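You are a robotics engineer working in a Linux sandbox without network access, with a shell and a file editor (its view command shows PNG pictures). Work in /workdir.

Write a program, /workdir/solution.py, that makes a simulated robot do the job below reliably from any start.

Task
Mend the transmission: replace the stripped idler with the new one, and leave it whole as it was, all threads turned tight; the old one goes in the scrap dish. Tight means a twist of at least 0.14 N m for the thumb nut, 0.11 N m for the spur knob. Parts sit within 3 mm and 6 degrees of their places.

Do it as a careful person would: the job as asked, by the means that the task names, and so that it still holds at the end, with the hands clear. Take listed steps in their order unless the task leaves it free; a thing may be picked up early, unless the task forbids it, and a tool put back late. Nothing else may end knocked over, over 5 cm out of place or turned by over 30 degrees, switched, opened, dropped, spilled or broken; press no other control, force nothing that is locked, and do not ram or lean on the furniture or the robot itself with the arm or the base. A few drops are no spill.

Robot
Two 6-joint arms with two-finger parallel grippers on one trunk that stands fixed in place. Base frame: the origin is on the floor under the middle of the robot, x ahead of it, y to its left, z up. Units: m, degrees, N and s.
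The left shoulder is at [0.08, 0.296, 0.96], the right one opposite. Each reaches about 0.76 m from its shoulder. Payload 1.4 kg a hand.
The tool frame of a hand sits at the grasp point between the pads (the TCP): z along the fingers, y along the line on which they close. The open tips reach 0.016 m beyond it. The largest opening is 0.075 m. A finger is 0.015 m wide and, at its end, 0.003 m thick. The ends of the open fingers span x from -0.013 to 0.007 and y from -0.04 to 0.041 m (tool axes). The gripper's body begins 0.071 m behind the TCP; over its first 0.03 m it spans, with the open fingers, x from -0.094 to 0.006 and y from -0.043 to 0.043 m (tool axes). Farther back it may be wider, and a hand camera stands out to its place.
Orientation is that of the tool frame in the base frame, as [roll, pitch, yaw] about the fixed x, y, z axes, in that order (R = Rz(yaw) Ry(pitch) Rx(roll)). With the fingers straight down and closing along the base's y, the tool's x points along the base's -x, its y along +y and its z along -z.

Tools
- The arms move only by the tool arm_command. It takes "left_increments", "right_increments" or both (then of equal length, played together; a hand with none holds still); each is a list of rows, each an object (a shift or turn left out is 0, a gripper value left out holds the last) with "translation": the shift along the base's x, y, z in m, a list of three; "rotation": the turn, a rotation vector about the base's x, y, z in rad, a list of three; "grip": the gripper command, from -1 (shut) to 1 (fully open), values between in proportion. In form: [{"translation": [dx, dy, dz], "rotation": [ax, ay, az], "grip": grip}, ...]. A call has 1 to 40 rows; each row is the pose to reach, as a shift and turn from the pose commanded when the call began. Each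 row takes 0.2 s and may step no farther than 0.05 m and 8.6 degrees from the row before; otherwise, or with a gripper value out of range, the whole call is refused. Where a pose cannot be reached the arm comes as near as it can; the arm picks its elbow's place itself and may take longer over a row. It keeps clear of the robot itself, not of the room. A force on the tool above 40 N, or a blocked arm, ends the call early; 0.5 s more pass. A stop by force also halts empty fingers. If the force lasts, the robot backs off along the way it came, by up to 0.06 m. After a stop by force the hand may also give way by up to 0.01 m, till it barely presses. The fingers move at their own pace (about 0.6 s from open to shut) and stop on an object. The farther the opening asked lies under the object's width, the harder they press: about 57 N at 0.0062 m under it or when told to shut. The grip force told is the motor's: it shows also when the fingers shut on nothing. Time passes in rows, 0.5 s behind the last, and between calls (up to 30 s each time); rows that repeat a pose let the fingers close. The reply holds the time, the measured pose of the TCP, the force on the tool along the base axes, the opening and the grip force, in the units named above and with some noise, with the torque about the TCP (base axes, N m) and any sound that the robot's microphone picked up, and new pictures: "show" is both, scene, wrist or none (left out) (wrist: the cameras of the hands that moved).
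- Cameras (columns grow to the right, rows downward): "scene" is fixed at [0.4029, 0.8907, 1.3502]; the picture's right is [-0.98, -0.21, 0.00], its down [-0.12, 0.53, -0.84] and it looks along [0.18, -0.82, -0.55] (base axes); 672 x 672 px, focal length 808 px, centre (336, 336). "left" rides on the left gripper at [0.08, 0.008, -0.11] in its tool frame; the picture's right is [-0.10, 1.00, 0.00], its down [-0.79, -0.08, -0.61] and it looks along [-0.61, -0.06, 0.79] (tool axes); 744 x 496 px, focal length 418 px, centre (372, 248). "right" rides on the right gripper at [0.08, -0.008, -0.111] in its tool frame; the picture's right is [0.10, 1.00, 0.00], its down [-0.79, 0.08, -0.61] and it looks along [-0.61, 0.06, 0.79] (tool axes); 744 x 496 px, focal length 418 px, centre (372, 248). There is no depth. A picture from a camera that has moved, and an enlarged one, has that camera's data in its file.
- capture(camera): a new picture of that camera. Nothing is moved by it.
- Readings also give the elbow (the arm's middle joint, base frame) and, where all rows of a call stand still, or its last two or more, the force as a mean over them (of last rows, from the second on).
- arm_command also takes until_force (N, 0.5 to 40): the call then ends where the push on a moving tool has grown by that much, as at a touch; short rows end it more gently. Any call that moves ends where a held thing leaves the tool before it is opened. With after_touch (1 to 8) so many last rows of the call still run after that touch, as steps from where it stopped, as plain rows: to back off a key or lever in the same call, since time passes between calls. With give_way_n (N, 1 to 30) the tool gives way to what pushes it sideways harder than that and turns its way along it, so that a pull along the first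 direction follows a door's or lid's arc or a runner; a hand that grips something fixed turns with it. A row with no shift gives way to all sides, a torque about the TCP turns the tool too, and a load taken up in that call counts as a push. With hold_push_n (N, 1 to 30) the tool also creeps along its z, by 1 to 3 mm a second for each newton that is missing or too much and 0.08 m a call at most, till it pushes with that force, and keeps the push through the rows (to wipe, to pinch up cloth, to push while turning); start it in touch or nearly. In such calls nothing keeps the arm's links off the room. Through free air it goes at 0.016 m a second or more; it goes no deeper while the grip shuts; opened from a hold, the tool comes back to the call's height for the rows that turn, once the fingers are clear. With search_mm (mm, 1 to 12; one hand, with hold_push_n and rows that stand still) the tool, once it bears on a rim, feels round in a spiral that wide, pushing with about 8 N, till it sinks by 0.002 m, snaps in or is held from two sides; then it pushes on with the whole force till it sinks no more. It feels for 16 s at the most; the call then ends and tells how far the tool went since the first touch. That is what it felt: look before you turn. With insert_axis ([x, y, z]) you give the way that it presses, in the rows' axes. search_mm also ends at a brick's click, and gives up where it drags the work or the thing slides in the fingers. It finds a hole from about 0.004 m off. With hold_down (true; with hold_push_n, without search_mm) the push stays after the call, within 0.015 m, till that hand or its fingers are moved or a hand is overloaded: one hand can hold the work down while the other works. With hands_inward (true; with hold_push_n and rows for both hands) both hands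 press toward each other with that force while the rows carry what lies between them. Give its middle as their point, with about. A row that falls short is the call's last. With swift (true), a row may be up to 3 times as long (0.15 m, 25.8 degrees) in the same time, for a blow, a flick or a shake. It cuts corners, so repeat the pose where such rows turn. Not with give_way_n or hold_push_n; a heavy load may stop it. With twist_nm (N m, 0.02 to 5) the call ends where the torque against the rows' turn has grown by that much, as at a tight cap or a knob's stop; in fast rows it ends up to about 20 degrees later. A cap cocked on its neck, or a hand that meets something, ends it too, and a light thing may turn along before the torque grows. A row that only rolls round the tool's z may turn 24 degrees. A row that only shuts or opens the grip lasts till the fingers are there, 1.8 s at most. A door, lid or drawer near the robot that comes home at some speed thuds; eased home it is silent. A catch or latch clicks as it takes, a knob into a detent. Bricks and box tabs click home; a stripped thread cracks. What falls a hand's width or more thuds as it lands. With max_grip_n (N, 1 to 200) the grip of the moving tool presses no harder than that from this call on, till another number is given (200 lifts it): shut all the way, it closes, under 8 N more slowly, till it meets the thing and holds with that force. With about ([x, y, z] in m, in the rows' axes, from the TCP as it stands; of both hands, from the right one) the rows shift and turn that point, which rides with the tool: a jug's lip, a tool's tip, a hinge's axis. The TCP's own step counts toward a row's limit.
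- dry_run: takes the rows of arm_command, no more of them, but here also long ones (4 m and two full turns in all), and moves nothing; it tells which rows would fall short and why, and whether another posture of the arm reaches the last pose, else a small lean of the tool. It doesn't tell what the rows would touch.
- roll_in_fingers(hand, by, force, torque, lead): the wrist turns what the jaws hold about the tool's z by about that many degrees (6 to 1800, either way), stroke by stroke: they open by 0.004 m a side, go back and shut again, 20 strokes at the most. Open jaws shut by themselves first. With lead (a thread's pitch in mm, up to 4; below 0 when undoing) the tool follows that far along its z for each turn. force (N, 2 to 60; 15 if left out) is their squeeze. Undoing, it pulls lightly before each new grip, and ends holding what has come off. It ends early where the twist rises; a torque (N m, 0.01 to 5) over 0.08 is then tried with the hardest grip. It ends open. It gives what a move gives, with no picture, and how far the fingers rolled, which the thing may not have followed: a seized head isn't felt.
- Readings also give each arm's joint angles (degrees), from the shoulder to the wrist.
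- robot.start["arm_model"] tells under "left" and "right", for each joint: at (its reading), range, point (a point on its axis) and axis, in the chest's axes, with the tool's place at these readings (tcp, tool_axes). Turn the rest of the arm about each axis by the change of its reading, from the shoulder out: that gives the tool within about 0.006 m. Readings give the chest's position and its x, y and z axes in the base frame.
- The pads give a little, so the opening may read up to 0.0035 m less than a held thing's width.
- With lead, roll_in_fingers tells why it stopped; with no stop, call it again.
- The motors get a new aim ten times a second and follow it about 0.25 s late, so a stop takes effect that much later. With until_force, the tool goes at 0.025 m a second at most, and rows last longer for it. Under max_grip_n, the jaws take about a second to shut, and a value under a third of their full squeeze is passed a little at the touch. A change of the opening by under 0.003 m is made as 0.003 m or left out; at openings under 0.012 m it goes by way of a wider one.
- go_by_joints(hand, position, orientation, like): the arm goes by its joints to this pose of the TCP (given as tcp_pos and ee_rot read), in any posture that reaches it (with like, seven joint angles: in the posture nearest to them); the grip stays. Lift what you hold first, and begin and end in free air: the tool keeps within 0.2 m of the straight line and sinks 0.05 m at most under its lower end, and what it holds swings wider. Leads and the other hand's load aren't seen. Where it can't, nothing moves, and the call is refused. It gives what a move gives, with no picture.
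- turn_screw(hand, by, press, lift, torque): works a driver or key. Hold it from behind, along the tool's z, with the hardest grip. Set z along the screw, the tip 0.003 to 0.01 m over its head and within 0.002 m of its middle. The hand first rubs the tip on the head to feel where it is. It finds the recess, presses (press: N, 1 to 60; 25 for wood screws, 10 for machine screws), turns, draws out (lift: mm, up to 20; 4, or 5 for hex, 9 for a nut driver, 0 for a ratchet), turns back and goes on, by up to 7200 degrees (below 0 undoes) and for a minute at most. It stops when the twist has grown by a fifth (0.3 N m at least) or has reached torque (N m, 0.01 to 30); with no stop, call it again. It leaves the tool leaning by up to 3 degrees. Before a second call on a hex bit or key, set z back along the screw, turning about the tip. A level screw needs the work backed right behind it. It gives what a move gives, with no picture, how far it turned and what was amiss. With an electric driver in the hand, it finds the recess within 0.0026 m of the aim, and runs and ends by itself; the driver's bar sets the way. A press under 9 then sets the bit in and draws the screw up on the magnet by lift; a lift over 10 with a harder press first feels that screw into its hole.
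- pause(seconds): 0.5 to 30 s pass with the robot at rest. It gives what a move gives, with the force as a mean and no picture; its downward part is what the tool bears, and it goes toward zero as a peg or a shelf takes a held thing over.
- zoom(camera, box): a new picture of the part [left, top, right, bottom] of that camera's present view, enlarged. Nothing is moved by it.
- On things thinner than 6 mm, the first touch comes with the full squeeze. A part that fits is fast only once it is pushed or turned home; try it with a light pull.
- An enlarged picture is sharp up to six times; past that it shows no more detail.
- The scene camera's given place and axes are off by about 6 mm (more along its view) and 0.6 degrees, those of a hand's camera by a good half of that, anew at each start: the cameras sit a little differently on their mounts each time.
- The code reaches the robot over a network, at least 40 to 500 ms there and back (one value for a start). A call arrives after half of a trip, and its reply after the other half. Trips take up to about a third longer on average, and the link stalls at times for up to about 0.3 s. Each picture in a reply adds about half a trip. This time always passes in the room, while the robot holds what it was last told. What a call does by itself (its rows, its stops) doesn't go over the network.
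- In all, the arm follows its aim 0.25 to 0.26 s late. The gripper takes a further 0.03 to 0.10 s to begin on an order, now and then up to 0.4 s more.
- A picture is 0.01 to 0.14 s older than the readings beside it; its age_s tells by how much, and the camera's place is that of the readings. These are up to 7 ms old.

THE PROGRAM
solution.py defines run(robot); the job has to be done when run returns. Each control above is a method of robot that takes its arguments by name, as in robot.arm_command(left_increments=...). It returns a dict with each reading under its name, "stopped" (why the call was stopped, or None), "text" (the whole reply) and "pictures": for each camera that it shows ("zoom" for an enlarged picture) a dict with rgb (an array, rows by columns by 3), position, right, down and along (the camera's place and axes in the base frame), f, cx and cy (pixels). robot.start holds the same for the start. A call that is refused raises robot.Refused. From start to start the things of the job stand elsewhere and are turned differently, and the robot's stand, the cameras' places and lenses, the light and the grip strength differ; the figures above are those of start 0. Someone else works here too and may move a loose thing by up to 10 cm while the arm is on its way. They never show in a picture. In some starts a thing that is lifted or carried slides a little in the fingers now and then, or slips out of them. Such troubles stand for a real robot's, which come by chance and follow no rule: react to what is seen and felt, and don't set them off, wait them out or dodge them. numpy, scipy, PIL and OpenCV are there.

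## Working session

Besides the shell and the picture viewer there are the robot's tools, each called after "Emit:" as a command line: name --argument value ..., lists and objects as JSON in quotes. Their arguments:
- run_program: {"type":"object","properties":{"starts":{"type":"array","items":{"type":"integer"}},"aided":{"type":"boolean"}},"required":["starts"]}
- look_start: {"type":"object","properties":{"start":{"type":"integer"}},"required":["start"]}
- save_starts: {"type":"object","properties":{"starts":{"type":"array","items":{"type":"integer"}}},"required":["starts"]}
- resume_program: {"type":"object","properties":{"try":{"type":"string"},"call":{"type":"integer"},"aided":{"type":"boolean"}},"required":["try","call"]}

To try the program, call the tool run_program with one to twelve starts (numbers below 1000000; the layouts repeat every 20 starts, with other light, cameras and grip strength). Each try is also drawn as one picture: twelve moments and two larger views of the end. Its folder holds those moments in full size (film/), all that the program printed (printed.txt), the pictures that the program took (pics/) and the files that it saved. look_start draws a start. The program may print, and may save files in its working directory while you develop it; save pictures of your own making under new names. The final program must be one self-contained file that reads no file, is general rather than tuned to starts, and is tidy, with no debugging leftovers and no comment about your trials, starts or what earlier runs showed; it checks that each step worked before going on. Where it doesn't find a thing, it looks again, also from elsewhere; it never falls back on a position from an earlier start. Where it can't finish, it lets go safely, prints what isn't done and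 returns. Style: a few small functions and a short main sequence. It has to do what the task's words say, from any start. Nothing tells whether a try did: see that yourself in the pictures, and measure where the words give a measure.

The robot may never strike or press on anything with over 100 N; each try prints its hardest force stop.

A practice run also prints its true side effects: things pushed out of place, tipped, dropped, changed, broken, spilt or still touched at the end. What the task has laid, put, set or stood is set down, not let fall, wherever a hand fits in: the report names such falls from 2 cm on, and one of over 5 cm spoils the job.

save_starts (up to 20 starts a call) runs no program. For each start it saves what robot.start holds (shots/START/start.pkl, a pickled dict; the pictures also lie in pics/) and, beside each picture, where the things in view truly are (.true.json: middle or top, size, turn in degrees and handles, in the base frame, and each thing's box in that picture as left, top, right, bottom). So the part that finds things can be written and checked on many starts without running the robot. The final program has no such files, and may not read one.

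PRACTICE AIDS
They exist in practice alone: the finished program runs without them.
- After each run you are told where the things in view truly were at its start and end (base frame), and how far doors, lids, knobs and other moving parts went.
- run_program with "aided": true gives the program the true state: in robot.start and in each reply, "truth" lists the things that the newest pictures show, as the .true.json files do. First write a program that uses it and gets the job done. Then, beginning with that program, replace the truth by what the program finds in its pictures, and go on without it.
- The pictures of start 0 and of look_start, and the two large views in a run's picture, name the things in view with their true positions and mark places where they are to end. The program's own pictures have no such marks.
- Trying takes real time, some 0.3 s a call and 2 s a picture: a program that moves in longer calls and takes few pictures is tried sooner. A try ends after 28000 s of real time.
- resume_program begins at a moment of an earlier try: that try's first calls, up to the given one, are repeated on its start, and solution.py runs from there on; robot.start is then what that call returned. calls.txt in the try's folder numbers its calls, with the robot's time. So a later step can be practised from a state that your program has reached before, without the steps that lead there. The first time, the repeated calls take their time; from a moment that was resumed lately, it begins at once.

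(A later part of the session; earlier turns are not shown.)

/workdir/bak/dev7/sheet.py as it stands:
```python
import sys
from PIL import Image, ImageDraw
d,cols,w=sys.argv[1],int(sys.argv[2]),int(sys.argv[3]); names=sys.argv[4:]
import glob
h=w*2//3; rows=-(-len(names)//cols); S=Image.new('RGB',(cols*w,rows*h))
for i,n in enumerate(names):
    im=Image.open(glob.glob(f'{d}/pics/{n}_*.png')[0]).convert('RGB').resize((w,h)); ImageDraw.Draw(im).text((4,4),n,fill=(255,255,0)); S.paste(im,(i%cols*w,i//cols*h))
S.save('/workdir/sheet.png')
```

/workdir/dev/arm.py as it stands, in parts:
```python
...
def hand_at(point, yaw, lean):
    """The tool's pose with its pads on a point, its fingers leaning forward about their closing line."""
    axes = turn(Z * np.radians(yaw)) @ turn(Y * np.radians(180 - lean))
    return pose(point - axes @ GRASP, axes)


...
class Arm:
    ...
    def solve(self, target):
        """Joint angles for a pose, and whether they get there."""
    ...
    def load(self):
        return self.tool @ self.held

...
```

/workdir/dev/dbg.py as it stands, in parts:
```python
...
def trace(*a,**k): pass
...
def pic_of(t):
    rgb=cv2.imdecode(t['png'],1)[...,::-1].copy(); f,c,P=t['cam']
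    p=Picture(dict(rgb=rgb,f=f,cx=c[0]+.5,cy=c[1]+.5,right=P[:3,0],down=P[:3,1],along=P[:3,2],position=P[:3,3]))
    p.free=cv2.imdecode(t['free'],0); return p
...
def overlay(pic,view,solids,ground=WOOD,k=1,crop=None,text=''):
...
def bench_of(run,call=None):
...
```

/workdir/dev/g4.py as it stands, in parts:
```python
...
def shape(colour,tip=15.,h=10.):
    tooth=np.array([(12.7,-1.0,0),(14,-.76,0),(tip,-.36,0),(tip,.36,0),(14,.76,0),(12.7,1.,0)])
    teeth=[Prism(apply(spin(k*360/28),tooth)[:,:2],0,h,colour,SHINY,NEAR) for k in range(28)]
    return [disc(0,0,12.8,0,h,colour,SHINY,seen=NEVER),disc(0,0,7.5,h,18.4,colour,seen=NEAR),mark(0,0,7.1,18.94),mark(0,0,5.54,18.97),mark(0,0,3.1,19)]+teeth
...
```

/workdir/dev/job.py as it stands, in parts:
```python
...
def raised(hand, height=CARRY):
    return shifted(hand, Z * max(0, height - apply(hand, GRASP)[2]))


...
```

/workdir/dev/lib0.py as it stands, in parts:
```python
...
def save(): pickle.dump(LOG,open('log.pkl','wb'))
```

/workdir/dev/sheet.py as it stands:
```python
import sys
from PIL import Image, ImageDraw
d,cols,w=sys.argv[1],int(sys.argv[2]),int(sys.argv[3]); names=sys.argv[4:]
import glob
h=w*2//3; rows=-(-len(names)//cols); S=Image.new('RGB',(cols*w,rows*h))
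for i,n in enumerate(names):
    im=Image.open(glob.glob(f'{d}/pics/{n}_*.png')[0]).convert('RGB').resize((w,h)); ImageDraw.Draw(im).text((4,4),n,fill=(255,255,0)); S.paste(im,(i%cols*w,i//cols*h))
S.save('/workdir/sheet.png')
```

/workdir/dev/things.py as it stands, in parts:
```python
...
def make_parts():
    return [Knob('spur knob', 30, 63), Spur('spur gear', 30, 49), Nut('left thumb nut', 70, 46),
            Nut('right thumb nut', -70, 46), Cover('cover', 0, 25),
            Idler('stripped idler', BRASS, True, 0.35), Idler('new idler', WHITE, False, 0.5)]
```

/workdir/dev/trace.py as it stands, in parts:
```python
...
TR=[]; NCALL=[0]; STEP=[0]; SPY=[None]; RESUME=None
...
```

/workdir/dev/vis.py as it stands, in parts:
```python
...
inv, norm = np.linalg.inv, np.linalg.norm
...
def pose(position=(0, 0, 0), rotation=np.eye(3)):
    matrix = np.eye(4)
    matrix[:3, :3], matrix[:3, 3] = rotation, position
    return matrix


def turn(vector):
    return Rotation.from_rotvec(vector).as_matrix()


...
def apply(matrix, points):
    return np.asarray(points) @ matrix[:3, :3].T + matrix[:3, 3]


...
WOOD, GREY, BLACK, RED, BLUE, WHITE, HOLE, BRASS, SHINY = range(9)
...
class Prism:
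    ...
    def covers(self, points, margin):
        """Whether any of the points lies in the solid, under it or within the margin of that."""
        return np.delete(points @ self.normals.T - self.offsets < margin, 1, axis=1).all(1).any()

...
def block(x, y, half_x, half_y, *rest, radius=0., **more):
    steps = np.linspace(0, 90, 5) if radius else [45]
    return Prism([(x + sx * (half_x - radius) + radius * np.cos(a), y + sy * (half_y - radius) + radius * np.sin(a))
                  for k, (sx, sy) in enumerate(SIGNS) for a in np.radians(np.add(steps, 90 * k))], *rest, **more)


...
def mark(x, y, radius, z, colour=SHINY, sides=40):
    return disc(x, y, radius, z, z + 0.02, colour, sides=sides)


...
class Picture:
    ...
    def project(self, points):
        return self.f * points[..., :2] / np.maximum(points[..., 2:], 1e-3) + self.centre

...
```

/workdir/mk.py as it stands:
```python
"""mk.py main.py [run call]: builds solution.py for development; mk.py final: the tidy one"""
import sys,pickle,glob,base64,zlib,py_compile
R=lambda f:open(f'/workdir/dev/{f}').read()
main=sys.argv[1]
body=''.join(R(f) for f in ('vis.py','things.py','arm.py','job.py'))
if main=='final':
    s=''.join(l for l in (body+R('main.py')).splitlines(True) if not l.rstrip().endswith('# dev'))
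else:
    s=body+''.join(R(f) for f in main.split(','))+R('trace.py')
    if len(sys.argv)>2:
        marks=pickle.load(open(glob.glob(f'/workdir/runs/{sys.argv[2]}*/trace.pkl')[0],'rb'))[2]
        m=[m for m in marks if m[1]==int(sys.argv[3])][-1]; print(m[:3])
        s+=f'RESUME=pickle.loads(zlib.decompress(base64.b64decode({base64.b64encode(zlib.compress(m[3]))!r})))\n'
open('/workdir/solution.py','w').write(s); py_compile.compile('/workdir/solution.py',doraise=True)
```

Emit:
resume_program --try "047_start126" --call 403 --aided true

```text
start 126: the program ran to its end; ended at 817 s after 7 calls; force stops 0; side effects: none; picture: runs/048_start126/film.png
truly, at the start (base frame, m): idler middle [0.305, -0.042, 0.749], turned -52.0 degrees; transmission cover middle [0.41, 0.102, 0.775], turned -90.0 degrees; spur gear middle [0.41, 0.132, 0.796], turned -90.0 degrees; thumb nut middle [0.41, 0.172, 0.793], turned -90.0 degrees; thumb nut middle [0.41, 0.032, 0.793], turned -90.0 degrees; spur knob middle [0.41, 0.132, 0.81], turned -90.0 degrees; scrap dish middle [0.469, -0.237, 0.752], turned -57.0 degrees
truly, at the end (base frame, m): top gear middle [0.41, 0.132, 0.78], turned -88.0 degrees; output gear middle [0.41, 0.073, 0.771], turned -90.0 degrees; idler middle [0.41, 0.109, 0.771], turned -90.0 degrees; transmission cover middle [0.331, 0.297, 0.75], turned 6.0 degrees; spur gear middle [0.305, 0.091, 0.747], turned -59.0 degrees; thumb nut middle [0.29, 0.196, 0.747], turned -43.0 degrees; thumb nut middle [0.26, 0.153, 0.747], turned 166.0 degrees; spur knob middle [0.306, 0.152, 0.747], turned -29.0 degrees; stripped idler middle [0.474, -0.24, 0.753], turned -63.0 degrees; gear scrap top [0.47, -0.237, 0.744],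 turned -57.0 degrees; scrap dish middle [0.47, -0.237, 0.752], turned -57.0 degrees; leaflet middle [0.615, 0.226, 0.873], turned -88.0 degrees
[404] MISHAP the left arm stopped in row 5 (left hand): the held thing left the tool; the commanded 
FAILED at step 11
```

```bash
cd /workdir; grep -n "== holding cover\|== step" runs/047_start128/log.txt | cut -d: -f2 | tr '\n' ' '; echo; c=$(grep "== holding cover" runs/047_start128/log.txt | tail -1 | tr -d '[]' | cut -d' ' -f1); python3 mk.py main.py,x15.py 047_start128 $c; grep -B3 -A1 "left the tool" runs/019_start2/printed.txt | cut -c1-200 | head
```

```text
[0] == step 0 [3] == step 1 [18] == step 2 [21] == step 3 [23] == step 4 [98] == step 5 [122] == step 6 [196] == step 7 [266] == step 8 [276] == holding cover [292] == step 9 [318] == step 10 [353] == step 11 [360] == holding cover [384] == step 12 [490] == step 13 [584] == step 14 [618] == step 15 
('holding cover', 360, 11)
   truth thumb nut [ 0. 70. 53.] -145.0 0; thumb nut [-149.   33.    7.] -120.0 0;
[863] force 40 [14. 29. 17. 31. 25. 29. 28. 31. 20.] | l t1321 pads [-0.4 70.6 55.1] lag [-0.5  0.6 -1.4] 1.3 F [-3.1 -0.6 -1. ] Tz 0.20 w 18.9 sq 39.9
   truth thumb nut [ 0. 70. 53.] -145.0 0; thumb nut [-149.   33.    7.] -120.0 0;
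[876] STOPPED stopped in row 3 (left hand): the held thing left the tool; the commanded pose is now the measured one
[876] text: stopped in row 3 (left hand): the held thing left the tool; the commanded pose is now the measured one
Traceback (most recent call last):
--
    ~~~~~~^^^^^^^^^^^^^^^^^^^^^^^^^^^^^^^^^^^^^^^^^^^^^^^^^^^^^^^^^^^^^^^^^^^^^^^^^^^^^^^^^^
  File "solution.py", line 505, in go
    raise Mishap(f'the {self.side} arm was stopped: {reply["stopped"]}')
```

Emit:
resume_program --try "047_start128" --call 360 --aided true

```text
start 128: the program ran to its end; ended at 776 s after 30 calls; force stops 0; side effects: trans cover is still touched; picture: runs/049_start128/film.png
truly, at the start (base frame, m): idler middle [0.283, 0.011, 0.749], turned 175.0 degrees; transmission cover middle [0.41, 0.202, 0.775], turned -90.0 degrees; spur gear middle [0.41, 0.232, 0.796], turned -90.0 degrees; thumb nut middle [0.41, 0.272, 0.793], turned -90.0 degrees; thumb nut middle [0.41, 0.132, 0.793], turned -90.0 degrees; spur knob middle [0.41, 0.232, 0.81], turned -90.0 degrees; gear scrap top [0.4, 0.007, 0.744], turned -24.0 degrees; scrap dish middle [0.4, 0.007, 0.752], turned -24.0 degrees; leaflet middle [0.627, 0.219, 0.873], turned -85.0 degrees
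truly, at the end (base frame, m): top gear middle [0.41, 0.232, 0.78], turned -90.0 degrees; output gear middle [0.41, 0.173, 0.771], turned -90.0 degrees; idler middle [0.41, 0.209, 0.771], turned 133.0 degrees; transmission cover middle [0.388, -0.144, 0.983], turned 0.0 degrees; spur gear middle [0.305, 0.19, 0.747], turned -60.0 degrees; thumb nut middle [0.321, 0.298, 0.747], turned -7.0 degrees; thumb nut middle [0.26, 0.255, 0.747], turned 165.0 degrees; spur knob middle [0.306, 0.254, 0.747], turned -165.0 degrees; stripped idler middle [0.402, 0.005, 0.753], turned -34.0 degrees; gear scrap top [0.401, 0.006, 0.744], turned -24.0 degrees; scrap dish middle [0.401, 0.006, 0.752], turned -24.0 degrees; leaflet middle [0.627, 0.219, 0.873], turned -85.0 degrees
```

```bash
cd /workdir; d=$(ls -d runs/049*); cat $d/log.txt | cut -c1-250; ls $d/pics | grep png | tr '\n' ' '; python3 dev/sheet.py $d 4 450 $(ls $d/pics | grep png | grep -v ^000 | cut -d_ -f1 | uniq | tail -12)
```

```text
[360] == step 11
[366] offer [ -43.7 -217.4  240.9] err [ 0.4 -0.9  2. ] yaw -1.0 tilt 89 | l t753 pads [ -42.6 -203.5  241.1] lag [-0.9  0.7 -4.2] -0.1 F [-0.4  0.9 -0.6] Tz -0.01 w 54.4 sq 51.7
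[370] #0 n3 f418 share 0.88 d [-2.   5.3 -2.3] [ 0.2  0.2 -0.2]
[370] look 0.9 [-2.1  5.3 -2.3  0.2  0.2 -0.2] | r t758 pads [ -72.7 -306.5  241.8] lag [0.9 0.3 1.5] -0.3 F [-1.4  0.4  2.5] Tz -0.04 w 75.0 sq 0.1
[372] #1 n3 f418 share 0.77 d [-2.7  2.2 -2.3] [0.1 0.3 2.7]
[372] look 0.8 [-2.   2.3 -2.3  0.1  0.3  2.7] | r t759 pads [ -73.2 -267.1  243.3] lag [-1.3 -0.2  2.3] 0.2 F [-2.5 -1.3  1.5] Tz 0.02 w 75.0 sq 0.0
[374] #2 n3 f418 share 0.74 d [-2.1  2.5 -1.5] [ 0.2 -0.   1.9]
[374] look 0.7 [-1.6  2.5 -1.5  0.2 -0.   1.9] | r t760 pads [ -73.1 -241.3  242.9] lag [-1.3  0.6  1.9] 0.1 F [-2.3 -2.   3.6] Tz 0.09 w 75.0 sq 0.1
every row is in reach
[376] in | r t762 pads [ -73.3 -207.2  243.2] lag [-1.6 -0.3  2.2] 0.3 F [-0.6 -0.9  0.6] Tz 0.02 w 75.0 sq 0.0
[380] shut | r t765 pads [ -72.4 -207.4  241. ] lag [-0.8 -0.4  0. ] -0.0 F [-0.6 -1.2  0.9] Tz 0.04 w 54.2 sq 51.6
[390] after err [ 5.3  3.1 -1.8] yaw 0.0 tilt 179 | r t776 pads [ -45.5 -343.   242. ] lag [-1.2  0.4 -0.8] -0.1 F [2.2 1.2 0.4] Tz 0.09 w 54.2 sq 52.0
416_scene.png 417_left.png 420_right.png 422_right.png 424_right.png 427_right.png 428_left.png 429_scene.png 431_right.png 432_left.png 433_scene.png 439_right.png 440_scene.png 
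```

View /workdir/sheet.png

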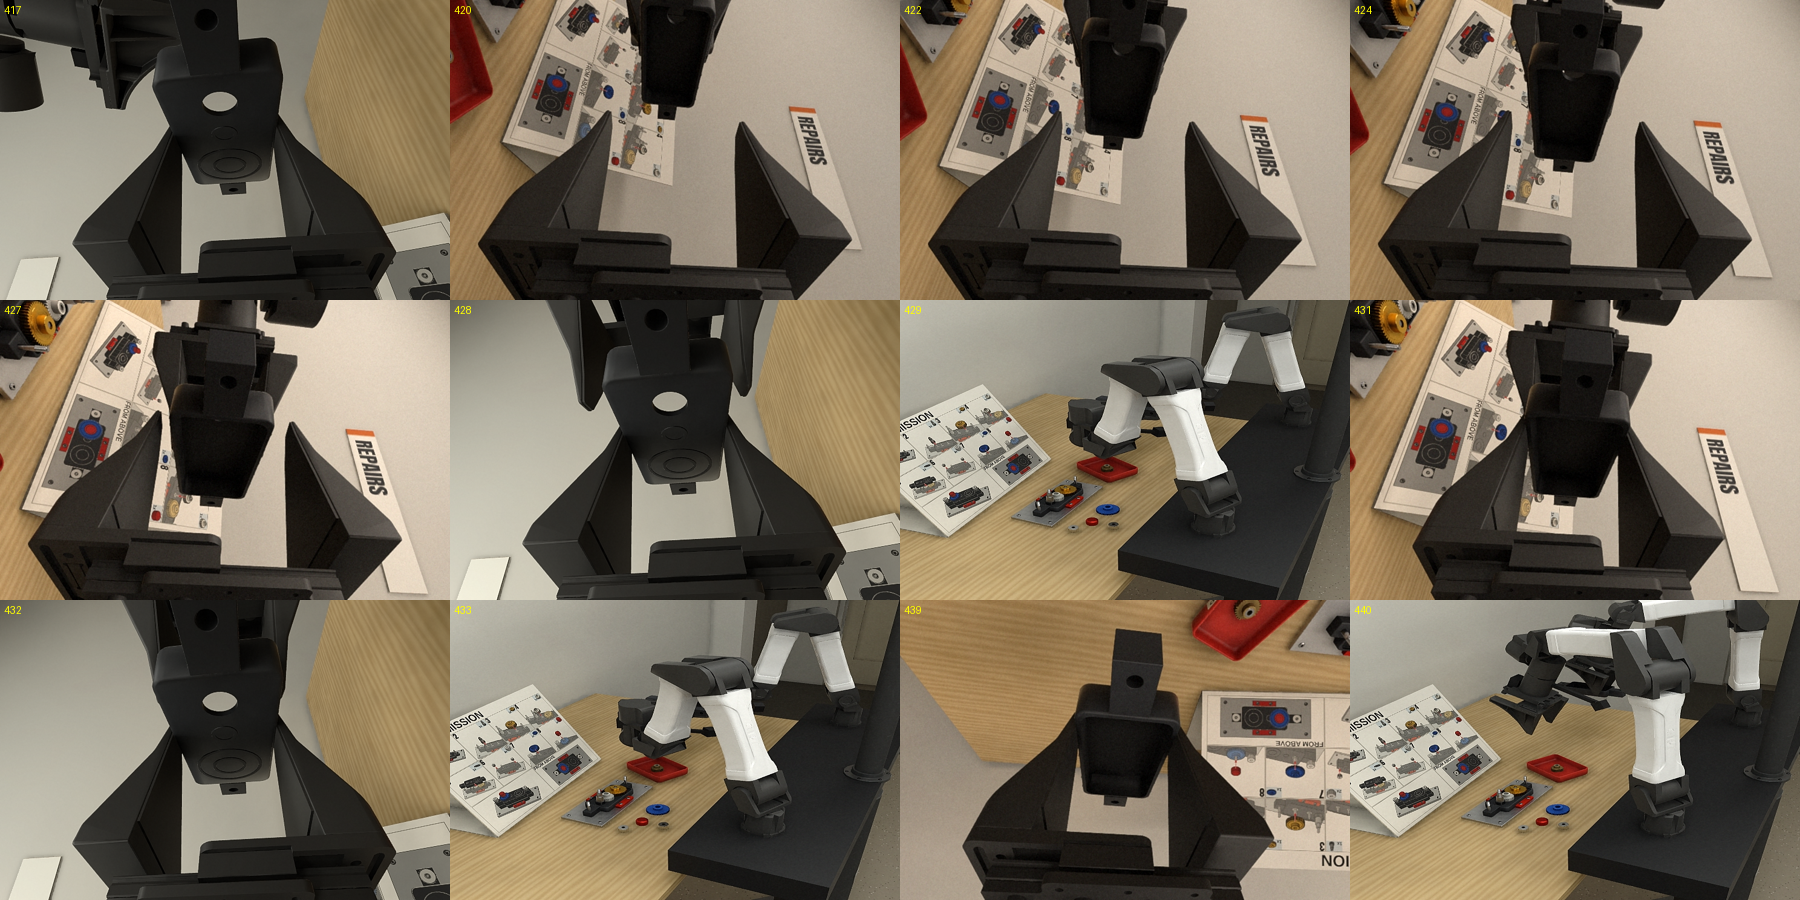

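```bash
cd /workdir; cat dev/dbg.py | head -50; python3 dev/sheet.py runs/047_start126 3 600 456 462 465 469 473 475
```

```text
import sys,pickle,types,json,glob
sys.path.insert(0,'/workdir'); sys.path.insert(0,'/workdir/dev')
from mont import mont
from pio import load
def trace(*a,**k): pass
for _f in ('vis','things','arm','job'):
    try: exec(open(f'/workdir/dev/{_f}.py').read())
    except FileNotFoundError: pass
np.set_printoptions(precision=2,suppress=True,linewidth=200)
def pic_of(t):
    rgb=cv2.imdecode(t['png'],1)[...,::-1].copy(); f,c,P=t['cam']
    p=Picture(dict(rgb=rgb,f=f,cx=c[0]+.5,cy=c[1]+.5,right=P[:3,0],down=P[:3,1],along=P[:3,2],position=P[:3,3]))
    p.free=cv2.imdecode(t['free'],0); return p
def solids_of(t):
    out=[]
    for d in t['solids']: s=Prism.__new__(Prism); s.__dict__.update(d); s.sharp=d.get('sharp',d.get('seen',0)>0); out.append(s)
    return out
def overlay(pic,view,solids,ground=WOOD,k=1,crop=None,text=''):
    im=cv2.resize(pic.rgb[...,::-1],None,fx=k,fy=k,interpolation=cv2.INTER_CUBIC)
    im=(255*(im/255.)**0.7).astype(np.uint8)
    m=cv2.resize(pic.free,None,fx=k,fy=k)==0; im[m]=im[m]*0.7
    e=seen_edges(pic,view,solids,ground)
    if len(e):
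        at,n,off,w=match(pic,view,e,3)
        for a,o,ww in zip(at,off,w):
            cv2.circle(im,tuple(np.round(((a+.5)*k-.5)*16).astype(int)),16,(0,255,0) if ww>.3 and abs(o)<1.5 else (255,0,255),-1,cv2.LINE_AA,4)
    if crop is not None: im=im[crop[1]*k:crop[3]*k,crop[0]*k:crop[2]*k].copy()
    cv2.putText(im,text,(5,22),0,.7,(0,255,255),2)
    return im
def traces(run): return pickle.load(open(glob.glob(f'/workdir/runs/{run}*/trace.pkl')[0],'rb'))
def bench_of(run,call=None):
    marks=traces(run)[2]; R=pickle.loads([m for m in marks if call in (None,m[1])][-1][3])
    b=Bench.__new__(Bench); b.parts,b.dish=make_parts(),Dish('scrap dish'); things=[*b.parts,b.dish]
    for t,d in zip(things,R['things']): vars(t).update(d)
    b.arms=[]
    for d in R['arms']:
        a=Arm.__new__(Arm); vars(a).update(d); a.part=None if d['part'] is None else things[d['part']]; b.arms.append(a)
    b.left,b.right=b.arms; b.bare=R['bare']; b.active=b.arms[R['active']]
    return b
if __name__=='__main__':
    TR=traces(sys.argv[1])[0]
    ids=[int(a) for a in sys.argv[2:]]
    mont([overlay(pic_of(TR[i]),TR[i]['view'],solids_of(TR[i]),TR[i]['ground'],text=f"#{i} {TR[i]['share']:.2f}") for i in ids],'/tmp/m1.png',min(3,len(ids)) if len(ids)!=4 else 2,744 if len(ids)<=4 else 620)
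```

View /workdir/sheet.png

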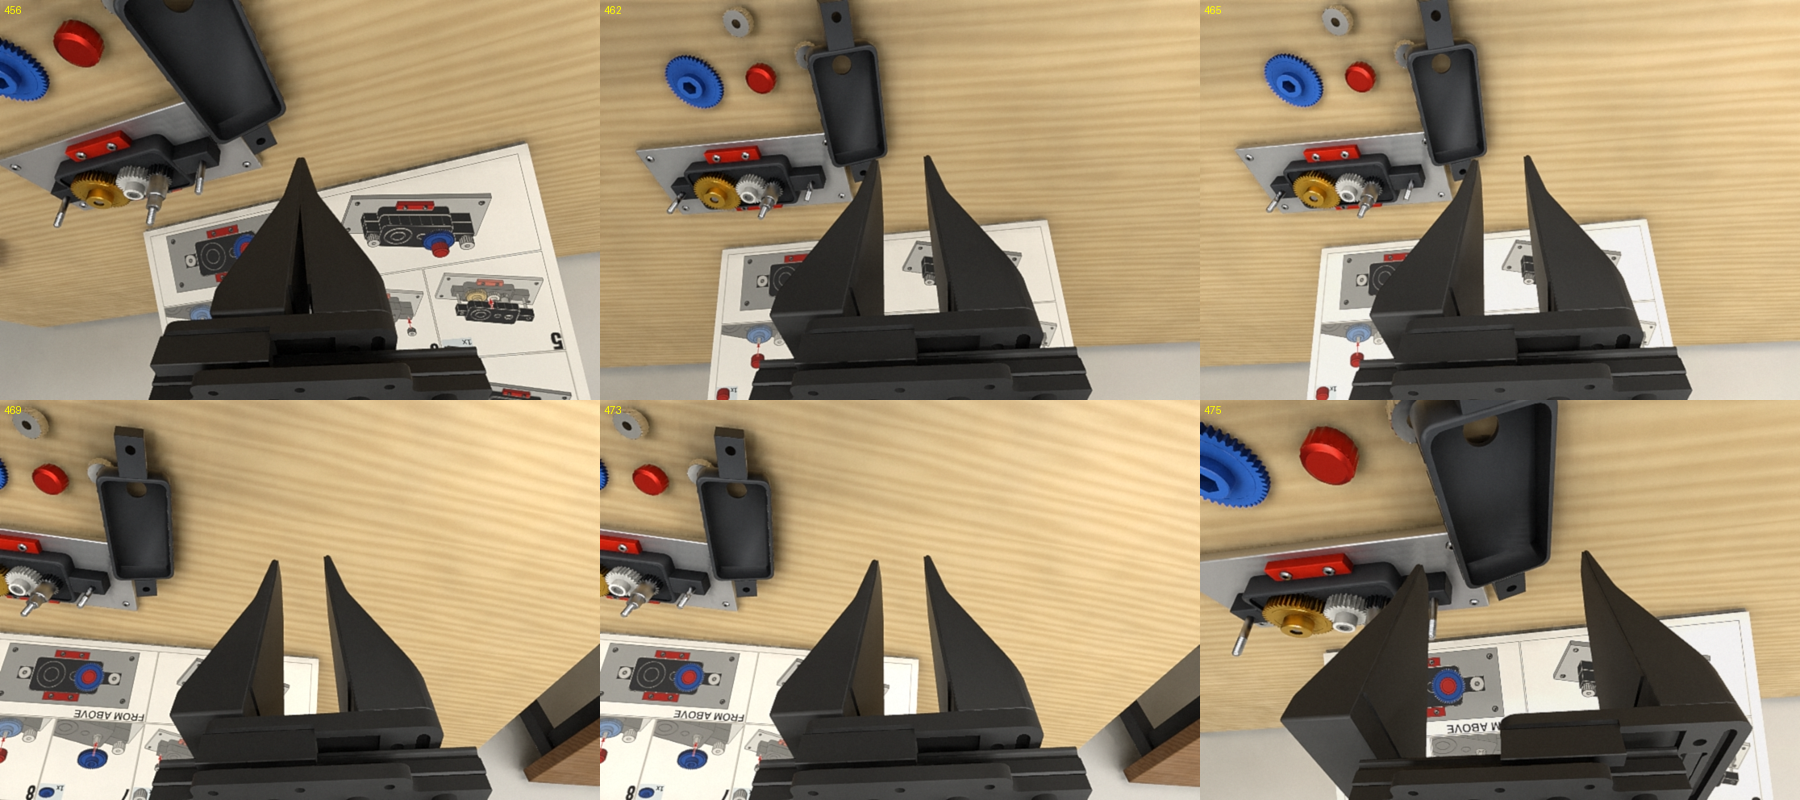

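```bash
cd /workdir; cat > dev/u1.py <<'E'
from dbg import *
import os
# gather cover fits with truth from all traces
out=[]
for f in sorted(glob.glob('/workdir/runs/0[34]*/trace.pkl')):
    try: TR,log,marks=pickle.load(open(f,'rb'))
    except Exception as e: print(f,e); continue
    tilt={}; last=0
    for n,name,k,o in log:
        for t in o.get('truth') or []:
            if 'cover' in t['name']: last=t['tilt']
        tilt[n]=last
    for t in TR:
        if len(t['solids'])==3 and abs(t['solids'][0]['high']-0.0201)<1e-4 and t['share']>0.55:
            out.append((f.split('/')[-2],tilt.get(t['call']),t))
pickle.dump(out,open('/tmp/covers.pkl','wb'))
print(len(out),[(r,tl,t['call']) for r,tl,t in out if tl and tl>60])
E
cd dev; time python3 u1.py
```

```text
34 [('047_start126', 162, 412), ('047_start126', 162, 413), ('047_start126', 162, 414), ('047_start126', 162, 415), ('047_start126', 162, 418), ('047_start126', 162, 419), ('047_start126', 162, 420), ('047_start126', 162, 421), ('047_start126', 162, 423), ('049_start128', 89, 370), ('049_start128', 89, 372), ('049_start128', 89, 374)]
real	0m5.182s
user	0m3.264s
sys	0m1.918s
```

```bash
cd /workdir; cat > dev/u2.py <<'E'
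from dbg import *
C=pickle.load(open('/tmp/covers.pkl','rb'))
cover=make_parts()[4]
body=[block(0,-5,27.2,52.7,0.5,20.1,BLACK,radius=6.5,sharp=False)]
ims=[]
for r,tl,t in C:
    if t['call'] in (413,421,423,374) or (tl==0 and len(ims)<2 and t['cam'][0]<500):
        p=pic_of(t); v=t['view']
        print(r,tl,t['call'],t['cam'][0],t['share'])
        up=inv(v)[2,3]>0
        tw=v@pose(cover.middle,turn(Y*np.pi))@pose(-cover.middle)
        u,d=(v,tw) if up else (tw,v)
        c=p.project(apply(v,cover.middle)); R=p.f*0.075/norm(apply(v,cover.middle)); crop=[int(max(0,c[0]-R)),int(max(0,c[1]-R)),int(c[0]+R),int(c[1]+R)]
        if tl==0: im=overlay(p,u,body+[mark(0,30,8,20.1)],SHINY,k=3,crop=crop)
        else: im=overlay(p,d,body+[block(0,-5,24.2,49.7,0.4,0.42,HOLE,radius=4)],SHINY,k=3,crop=crop)
        ims.append(cv2.resize(im,(600,int(600*im.shape[0]/im.shape[1]))))
H=max(i.shape[0] for i in ims); ims=[np.pad(i,((0,H-i.shape[0]),(0,0),(0,0))) for i in ims]
while len(ims)%3: ims.append(0*ims[0])
cv2.imwrite('/workdir/sheet.png',np.vstack([np.hstack(ims[i:i+3]) for i in range(0,len(ims),3)]))
E
cd dev; python3 u2.py
```

```text
042_start61 0 463 418.5 0.6516393442622951
042_start61 0 464 418.5 0.6903225806451613
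047_start126 162 413 418.5 0.6356275303643725
047_start126 162 421 418.5 0.9029126213592233
047_start126 162 423 418.5 0.646551724137931
049_start128 89 374 418.5 0.7397769516728625
```

View /workdir/sheet.png

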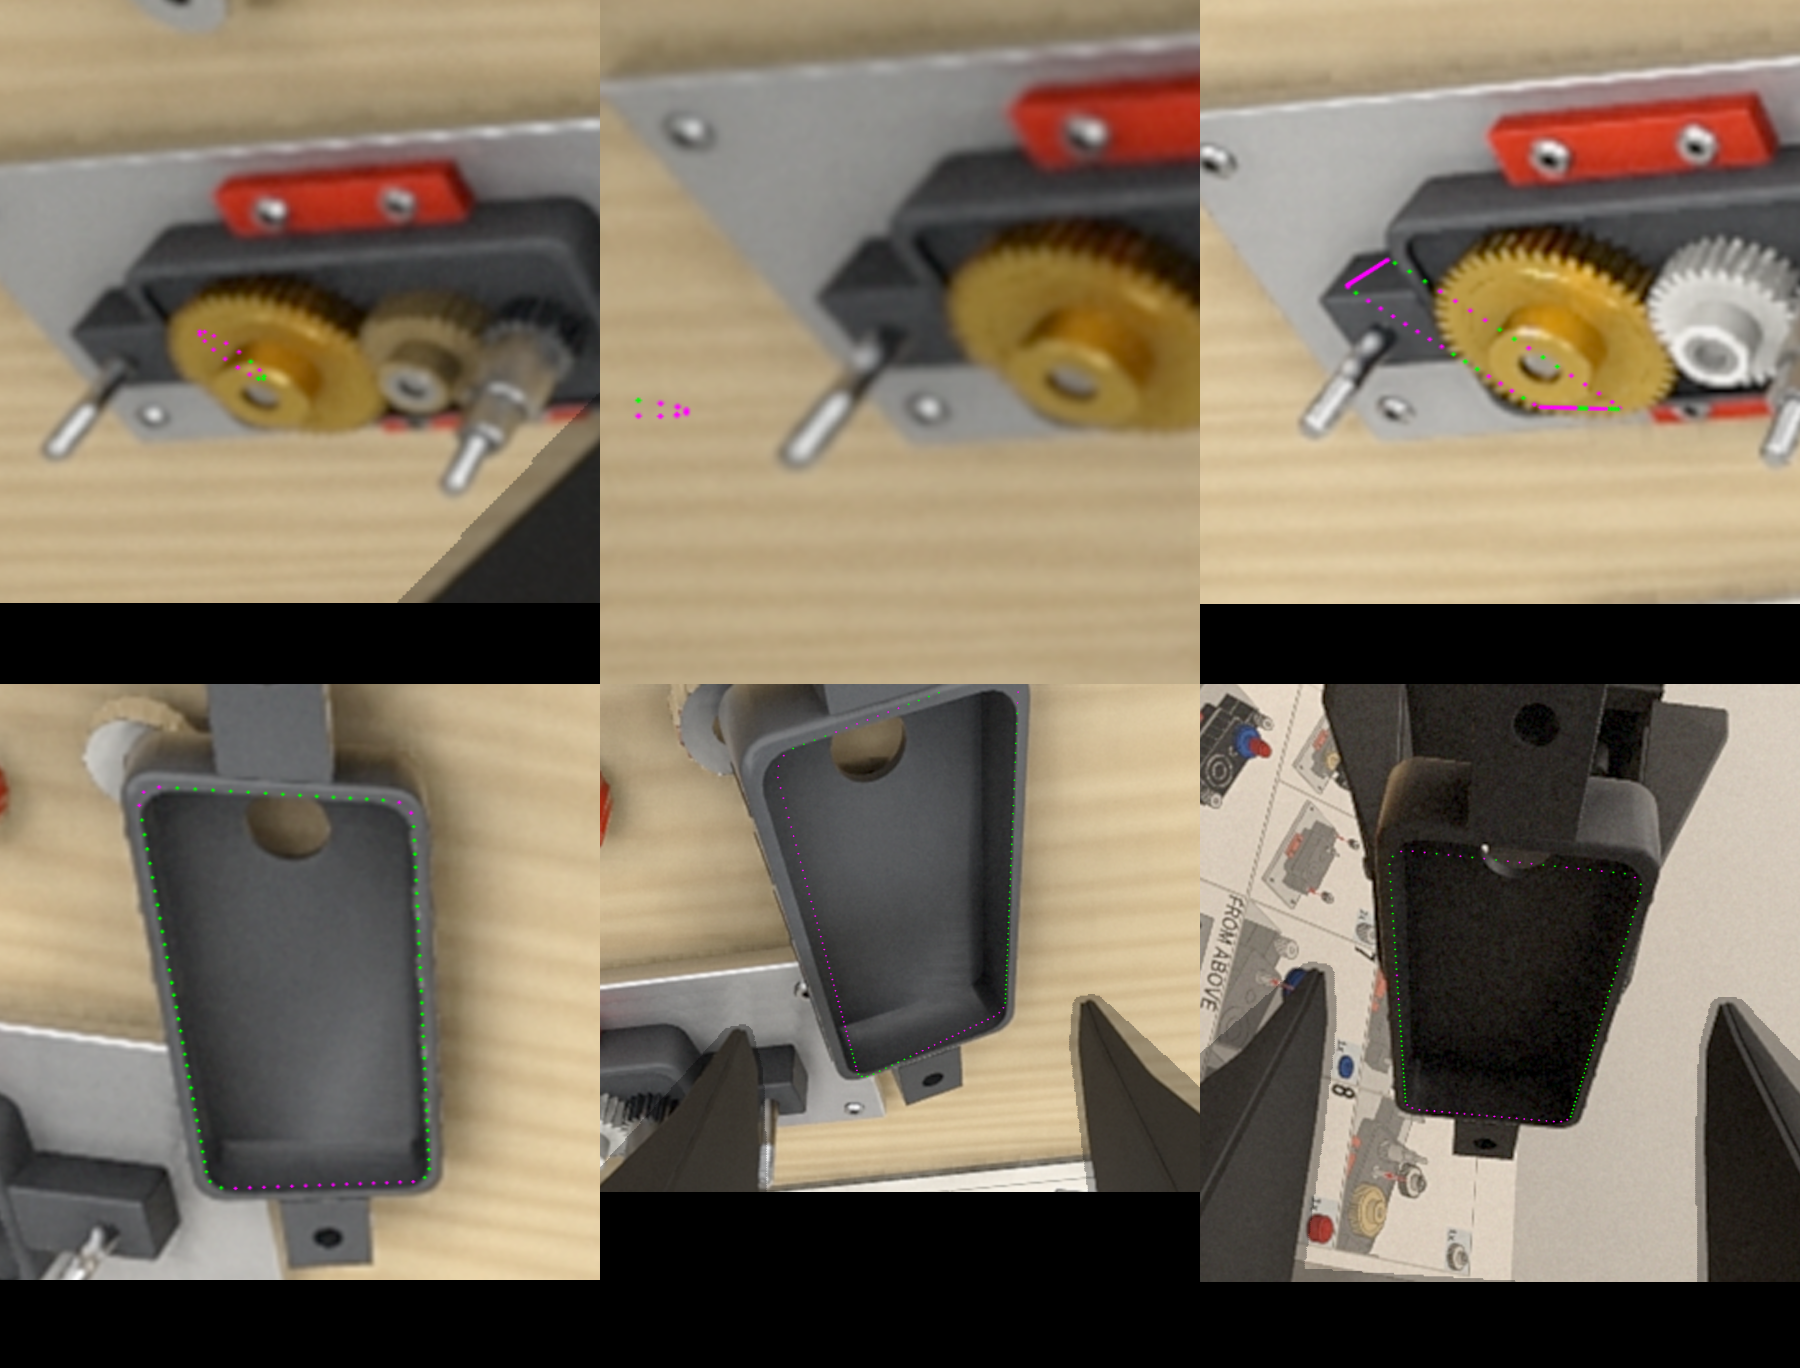

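```bash
cd /workdir; python3 - <<'E'
from PIL import Image
import glob
fs=['runs/049_start128/pics/429_scene.png']+[f'shots/{k}/pics/000_scene.png' for k in (1,2,3,4,5)]
fs=[f for f in fs if glob.glob(f)]; print(fs)
S=Image.new('RGB',(672*3,672*2))
for i,f in enumerate(fs): S.paste(Image.open(f),(i%3*672,i//3*672))
S.save('sheet.png')
E
ls shots/1 shots/1/pics
```

```text
['runs/049_start128/pics/429_scene.png', 'shots/1/pics/000_scene.png', 'shots/2/pics/000_scene.png', 'shots/3/pics/000_scene.png', 'shots/4/pics/000_scene.png', 'shots/5/pics/000_scene.png']
shots/1:
pics
start.pkl

shots/1/pics:
000_left.json
000_left.png
000_left.true.json
000_right.json
000_right.png
000_right.true.json
000_scene.json
000_scene.png
000_scene.true.json
```

View /workdir/sheet.png

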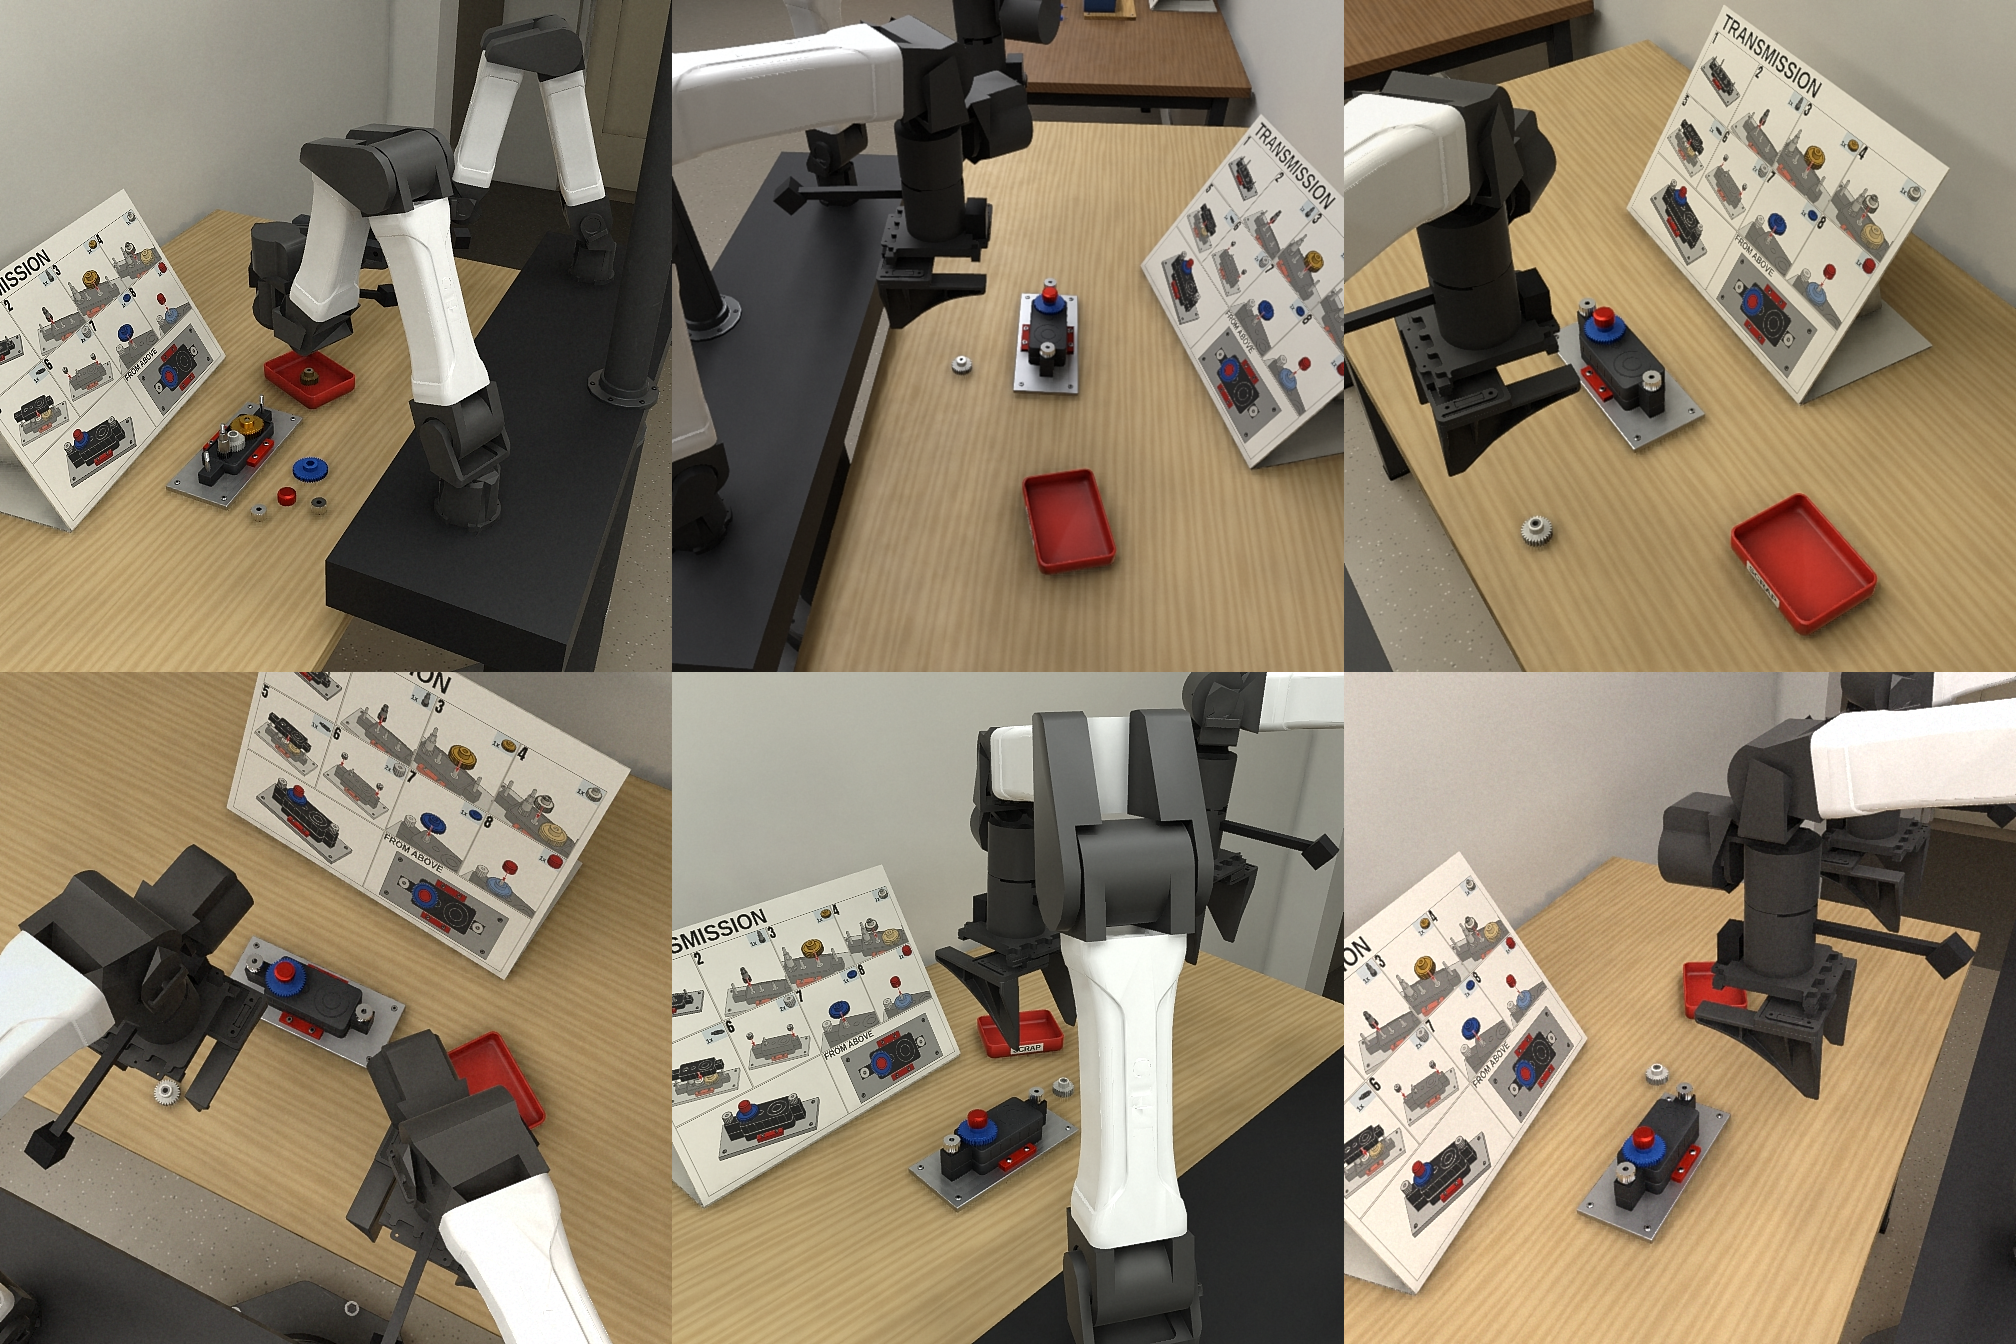

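```bash
cd /workdir; python3 - <<'E'
import json,numpy as np
def ray(f,u,v):
    c=json.load(open(f)); d=np.array(c['right'])*(u-c['cx'])/c['f']+np.array(c['down'])*(v-c['cy'])/c['f']+np.array(c['along']); return np.array(c['position']),d
a='runs/049_start128/pics/429_scene.json'; b='shots/1/pics/000_scene.json'; e='shots/4/pics/000_scene.json'
for z in (0.86,0.88,0.89,0.9):
    print(z,[ (lambda p,d:(p+d*(z-p[2])/d[2]).round(3).tolist())(*ray(*k)) for k in ((a,327,560),(a,542,232),(b,86,668),(b,205,315),(e,668,378),(e,340,668))])
p,d=ray(a,327,605); print([ (p+d*(z-p[2])/d[2]).round(3) for z in (0.82,0.84,0.85)])
E
python3 - <<'E'
import sys; sys.path.insert(0,'/workdir/dev')
from dbg import *
import dbg
b=bench_of('047_start128',490); arm=b.left
for x,y in ((0.197,0.216),(0.19,0.296),(0.19,0.1),(0.19,0),(0.21,0.35)):
    pt=apply(inv(arm.box),(x,y,0.75)); print(x,y)
    for lean in (10,0,-10,-20,-30):
        ok=[]
        for yaw in range(-120,121,15):
            h=hand_at(pt,yaw,lean); ang,s=arm.solve(h)
            cam=apply(arm.box@h@arm.lens,np.zeros(3))
            if s and arm.solve(raised(h))[1]: ok.append(f'{yaw}:{cam[0]*1e3:.0f}')
        print('  ',lean,' '.join(ok))
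E
```

```text
0.86 [[0.171, 0.427, 0.86], [0.19, -0.438, 0.86], [0.167, -0.433, 0.86], [0.178, 0.01, 0.86], [0.154, -0.21, 0.86], [0.139, 0.352, 0.86]]
0.88 [[0.162, 0.445, 0.88], [0.181, -0.394, 0.88], [0.175, -0.44, 0.88], [0.185, -0.011, 0.88], [0.143, -0.178, 0.88], [0.129, 0.362, 0.88]]
0.89 [[0.158, 0.455, 0.89], [0.176, -0.372, 0.89], [0.179, -0.443, 0.89], [0.189, -0.021, 0.89], [0.138, -0.162, 0.89], [0.124, 0.367, 0.89]]
0.9 [[0.153, 0.464, 0.9], [0.171, -0.35, 0.9], [0.182, -0.446, 0.9], [0.192, -0.031, 0.9], [0.132, -0.146, 0.9], [0.118, 0.372, 0.9]]
[array([0.162, 0.447, 0.82 ]), array([0.153, 0.463, 0.84 ]), array([0.149, 0.472, 0.85 ])]
0.197 0.216
   10 -120:252 -105:229 -90:204 -75:178 -60:154 -45:132 -30:115 -15:103 0:98 15:100 30:108 45:122 60:142 75:165
   0 -120:243 -105:224 -90:204 -75:183 -60:164 -45:146 -30:132 -15:122 0:118 15:119 30:125 45:136 60:151 75:170 90:190
   -10 -120:232 -105:219 -90:204 -75:189 -60:175 -45:162 -30:151 -15:144 0:140 15:140 30:144 45:152 60:162 75:175 90:190 105:205
   -20 -120:220 -105:213 -90:204 -75:196 -60:187 -45:179 -30:172 -15:167 0:164 15:163 30:165 45:168 60:174 75:181 90:190 105:198
   -30 -120:208 -105:206 -90:205 -75:202 -60:199 -45:197 -30:194 -15:191 0:189 15:187 30:186 45:186 60:186 75:188 90:189 105:192
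0.19 0.296
   10 -120:245 -105:222 -90:197 -75:171 -60:147 -45:125 -30:108 -15:96 0:91 15:93 30:101 45:115 60:135 75:158 90:183 105:209 120:233
   0 -120:236 -105:217 -90:197 -75:176 -60:157 -45:139 -30:125 -15:115 0:111 15:112 30:118 45:129 60:144 75:163 90:183 105:204 120:223
   -10 -120:225 -105:212 -90:197 -75:182 -60:168 -45:155 -30:144 -15:137 0:133 15:133 30:137 45:145 60:155 75:168 90:183 105:198 120:212
   -20 -120:213 -105:206 -90:197 -75:189 -60:180 -45:172 -30:165 -15:160 0:157 15:156 30:158 45:161 60:167 75:174 90:183 105:191 120:200
   -30 -120:201 -105:199 -90:198 -75:195 -60:192 -45:190 -30:187 -15:184 0:182 15:180 30:179 45:179 60:179 75:181 90:182 105:185 120:188
0.19 0.1
   10 -120:245 -105:222 -90:197 -75:171 -60:147 -45:125 -30:108 -15:96 0:91 15:93 30:101 45:115 60:135
   0 -120:236 -105:217 -90:197 -75:176 -60:157 -45:139 -30:125 -15:115 0:111 15:112 30:118 45:129 60:144
   -10 -120:225 -105:212 -90:197 -75:182 -60:168 -45:155 -30:144 -15:137 0:133 15:133 30:137 45:145 60:155 75:168
   -20 -120:213 -105:206 -90:197 -75:189 -60:180 -45:172 -30:165 -15:160 0:157 15:156 30:158 45:161 60:167 75:174
   -30 -120:201 -105:199 -90:198 -75:195 -60:192 -45:190 -30:187 -15:184 0:182 15:180 30:179 45:179 60:179 75:181
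0.19 0
   10 -120:245 -105:222 -90:197 -75:171 -60:147 -45:125 -30:108 -15:96 0:91 15:93 30:101 45:115
   0 -120:236 -105:217 -90:197 -75:176 -60:157 -45:139 -30:125 -15:115 0:111 15:112 30:118 45:129
   -10 -120:225 -105:212 -90:197 -75:182 -60:168 -45:155 -30:144 -15:137 0:133 15:133 30:137 45:145 60:155
   -20 -120:213 -105:206 -90:197 -75:189 -60:180 -45:172 -30:165 -15:160 0:157 15:156 30:158 45:161 60:167
   -30 -120:201 -105:199 -30:187 -15:184 0:182 15:180 30:179 45:179 60:179
0.21 0.35
   10 -90:217 -75:191 -60:167 -45:145 -30:128 -15:116 0:111 15:113 30:121 45:135 60:155 75:178 90:203 105:229 120:253
   0 -105:237 -90:217 -75:196 -60:177 -45:159 -30:145 -15:135 0:131 15:132 30:138 45:149 60:164 75:183 90:203 105:224 120:243
   -10 -120:245 -105:232 -90:217 -75:202 -60:188 -45:175 -30:164 -15:157 0:153 15:153 30:157 45:165 60:175 75:188 90:203 105:218 120:232
   -20 -105:226 -90:217 -75:209 -60:200 -45:192 -30:185 -15:180 0:177 15:176 30:178 45:181 60:187 75:194 90:203 105:211 120:220
   -30 -120:221 -105:219 -90:218 -75:215 -60:212 -45:210 -30:207 -15:204 0:202 15:200 30:199 45:199 60:199 75:201 90:202 105:205 120:208
```

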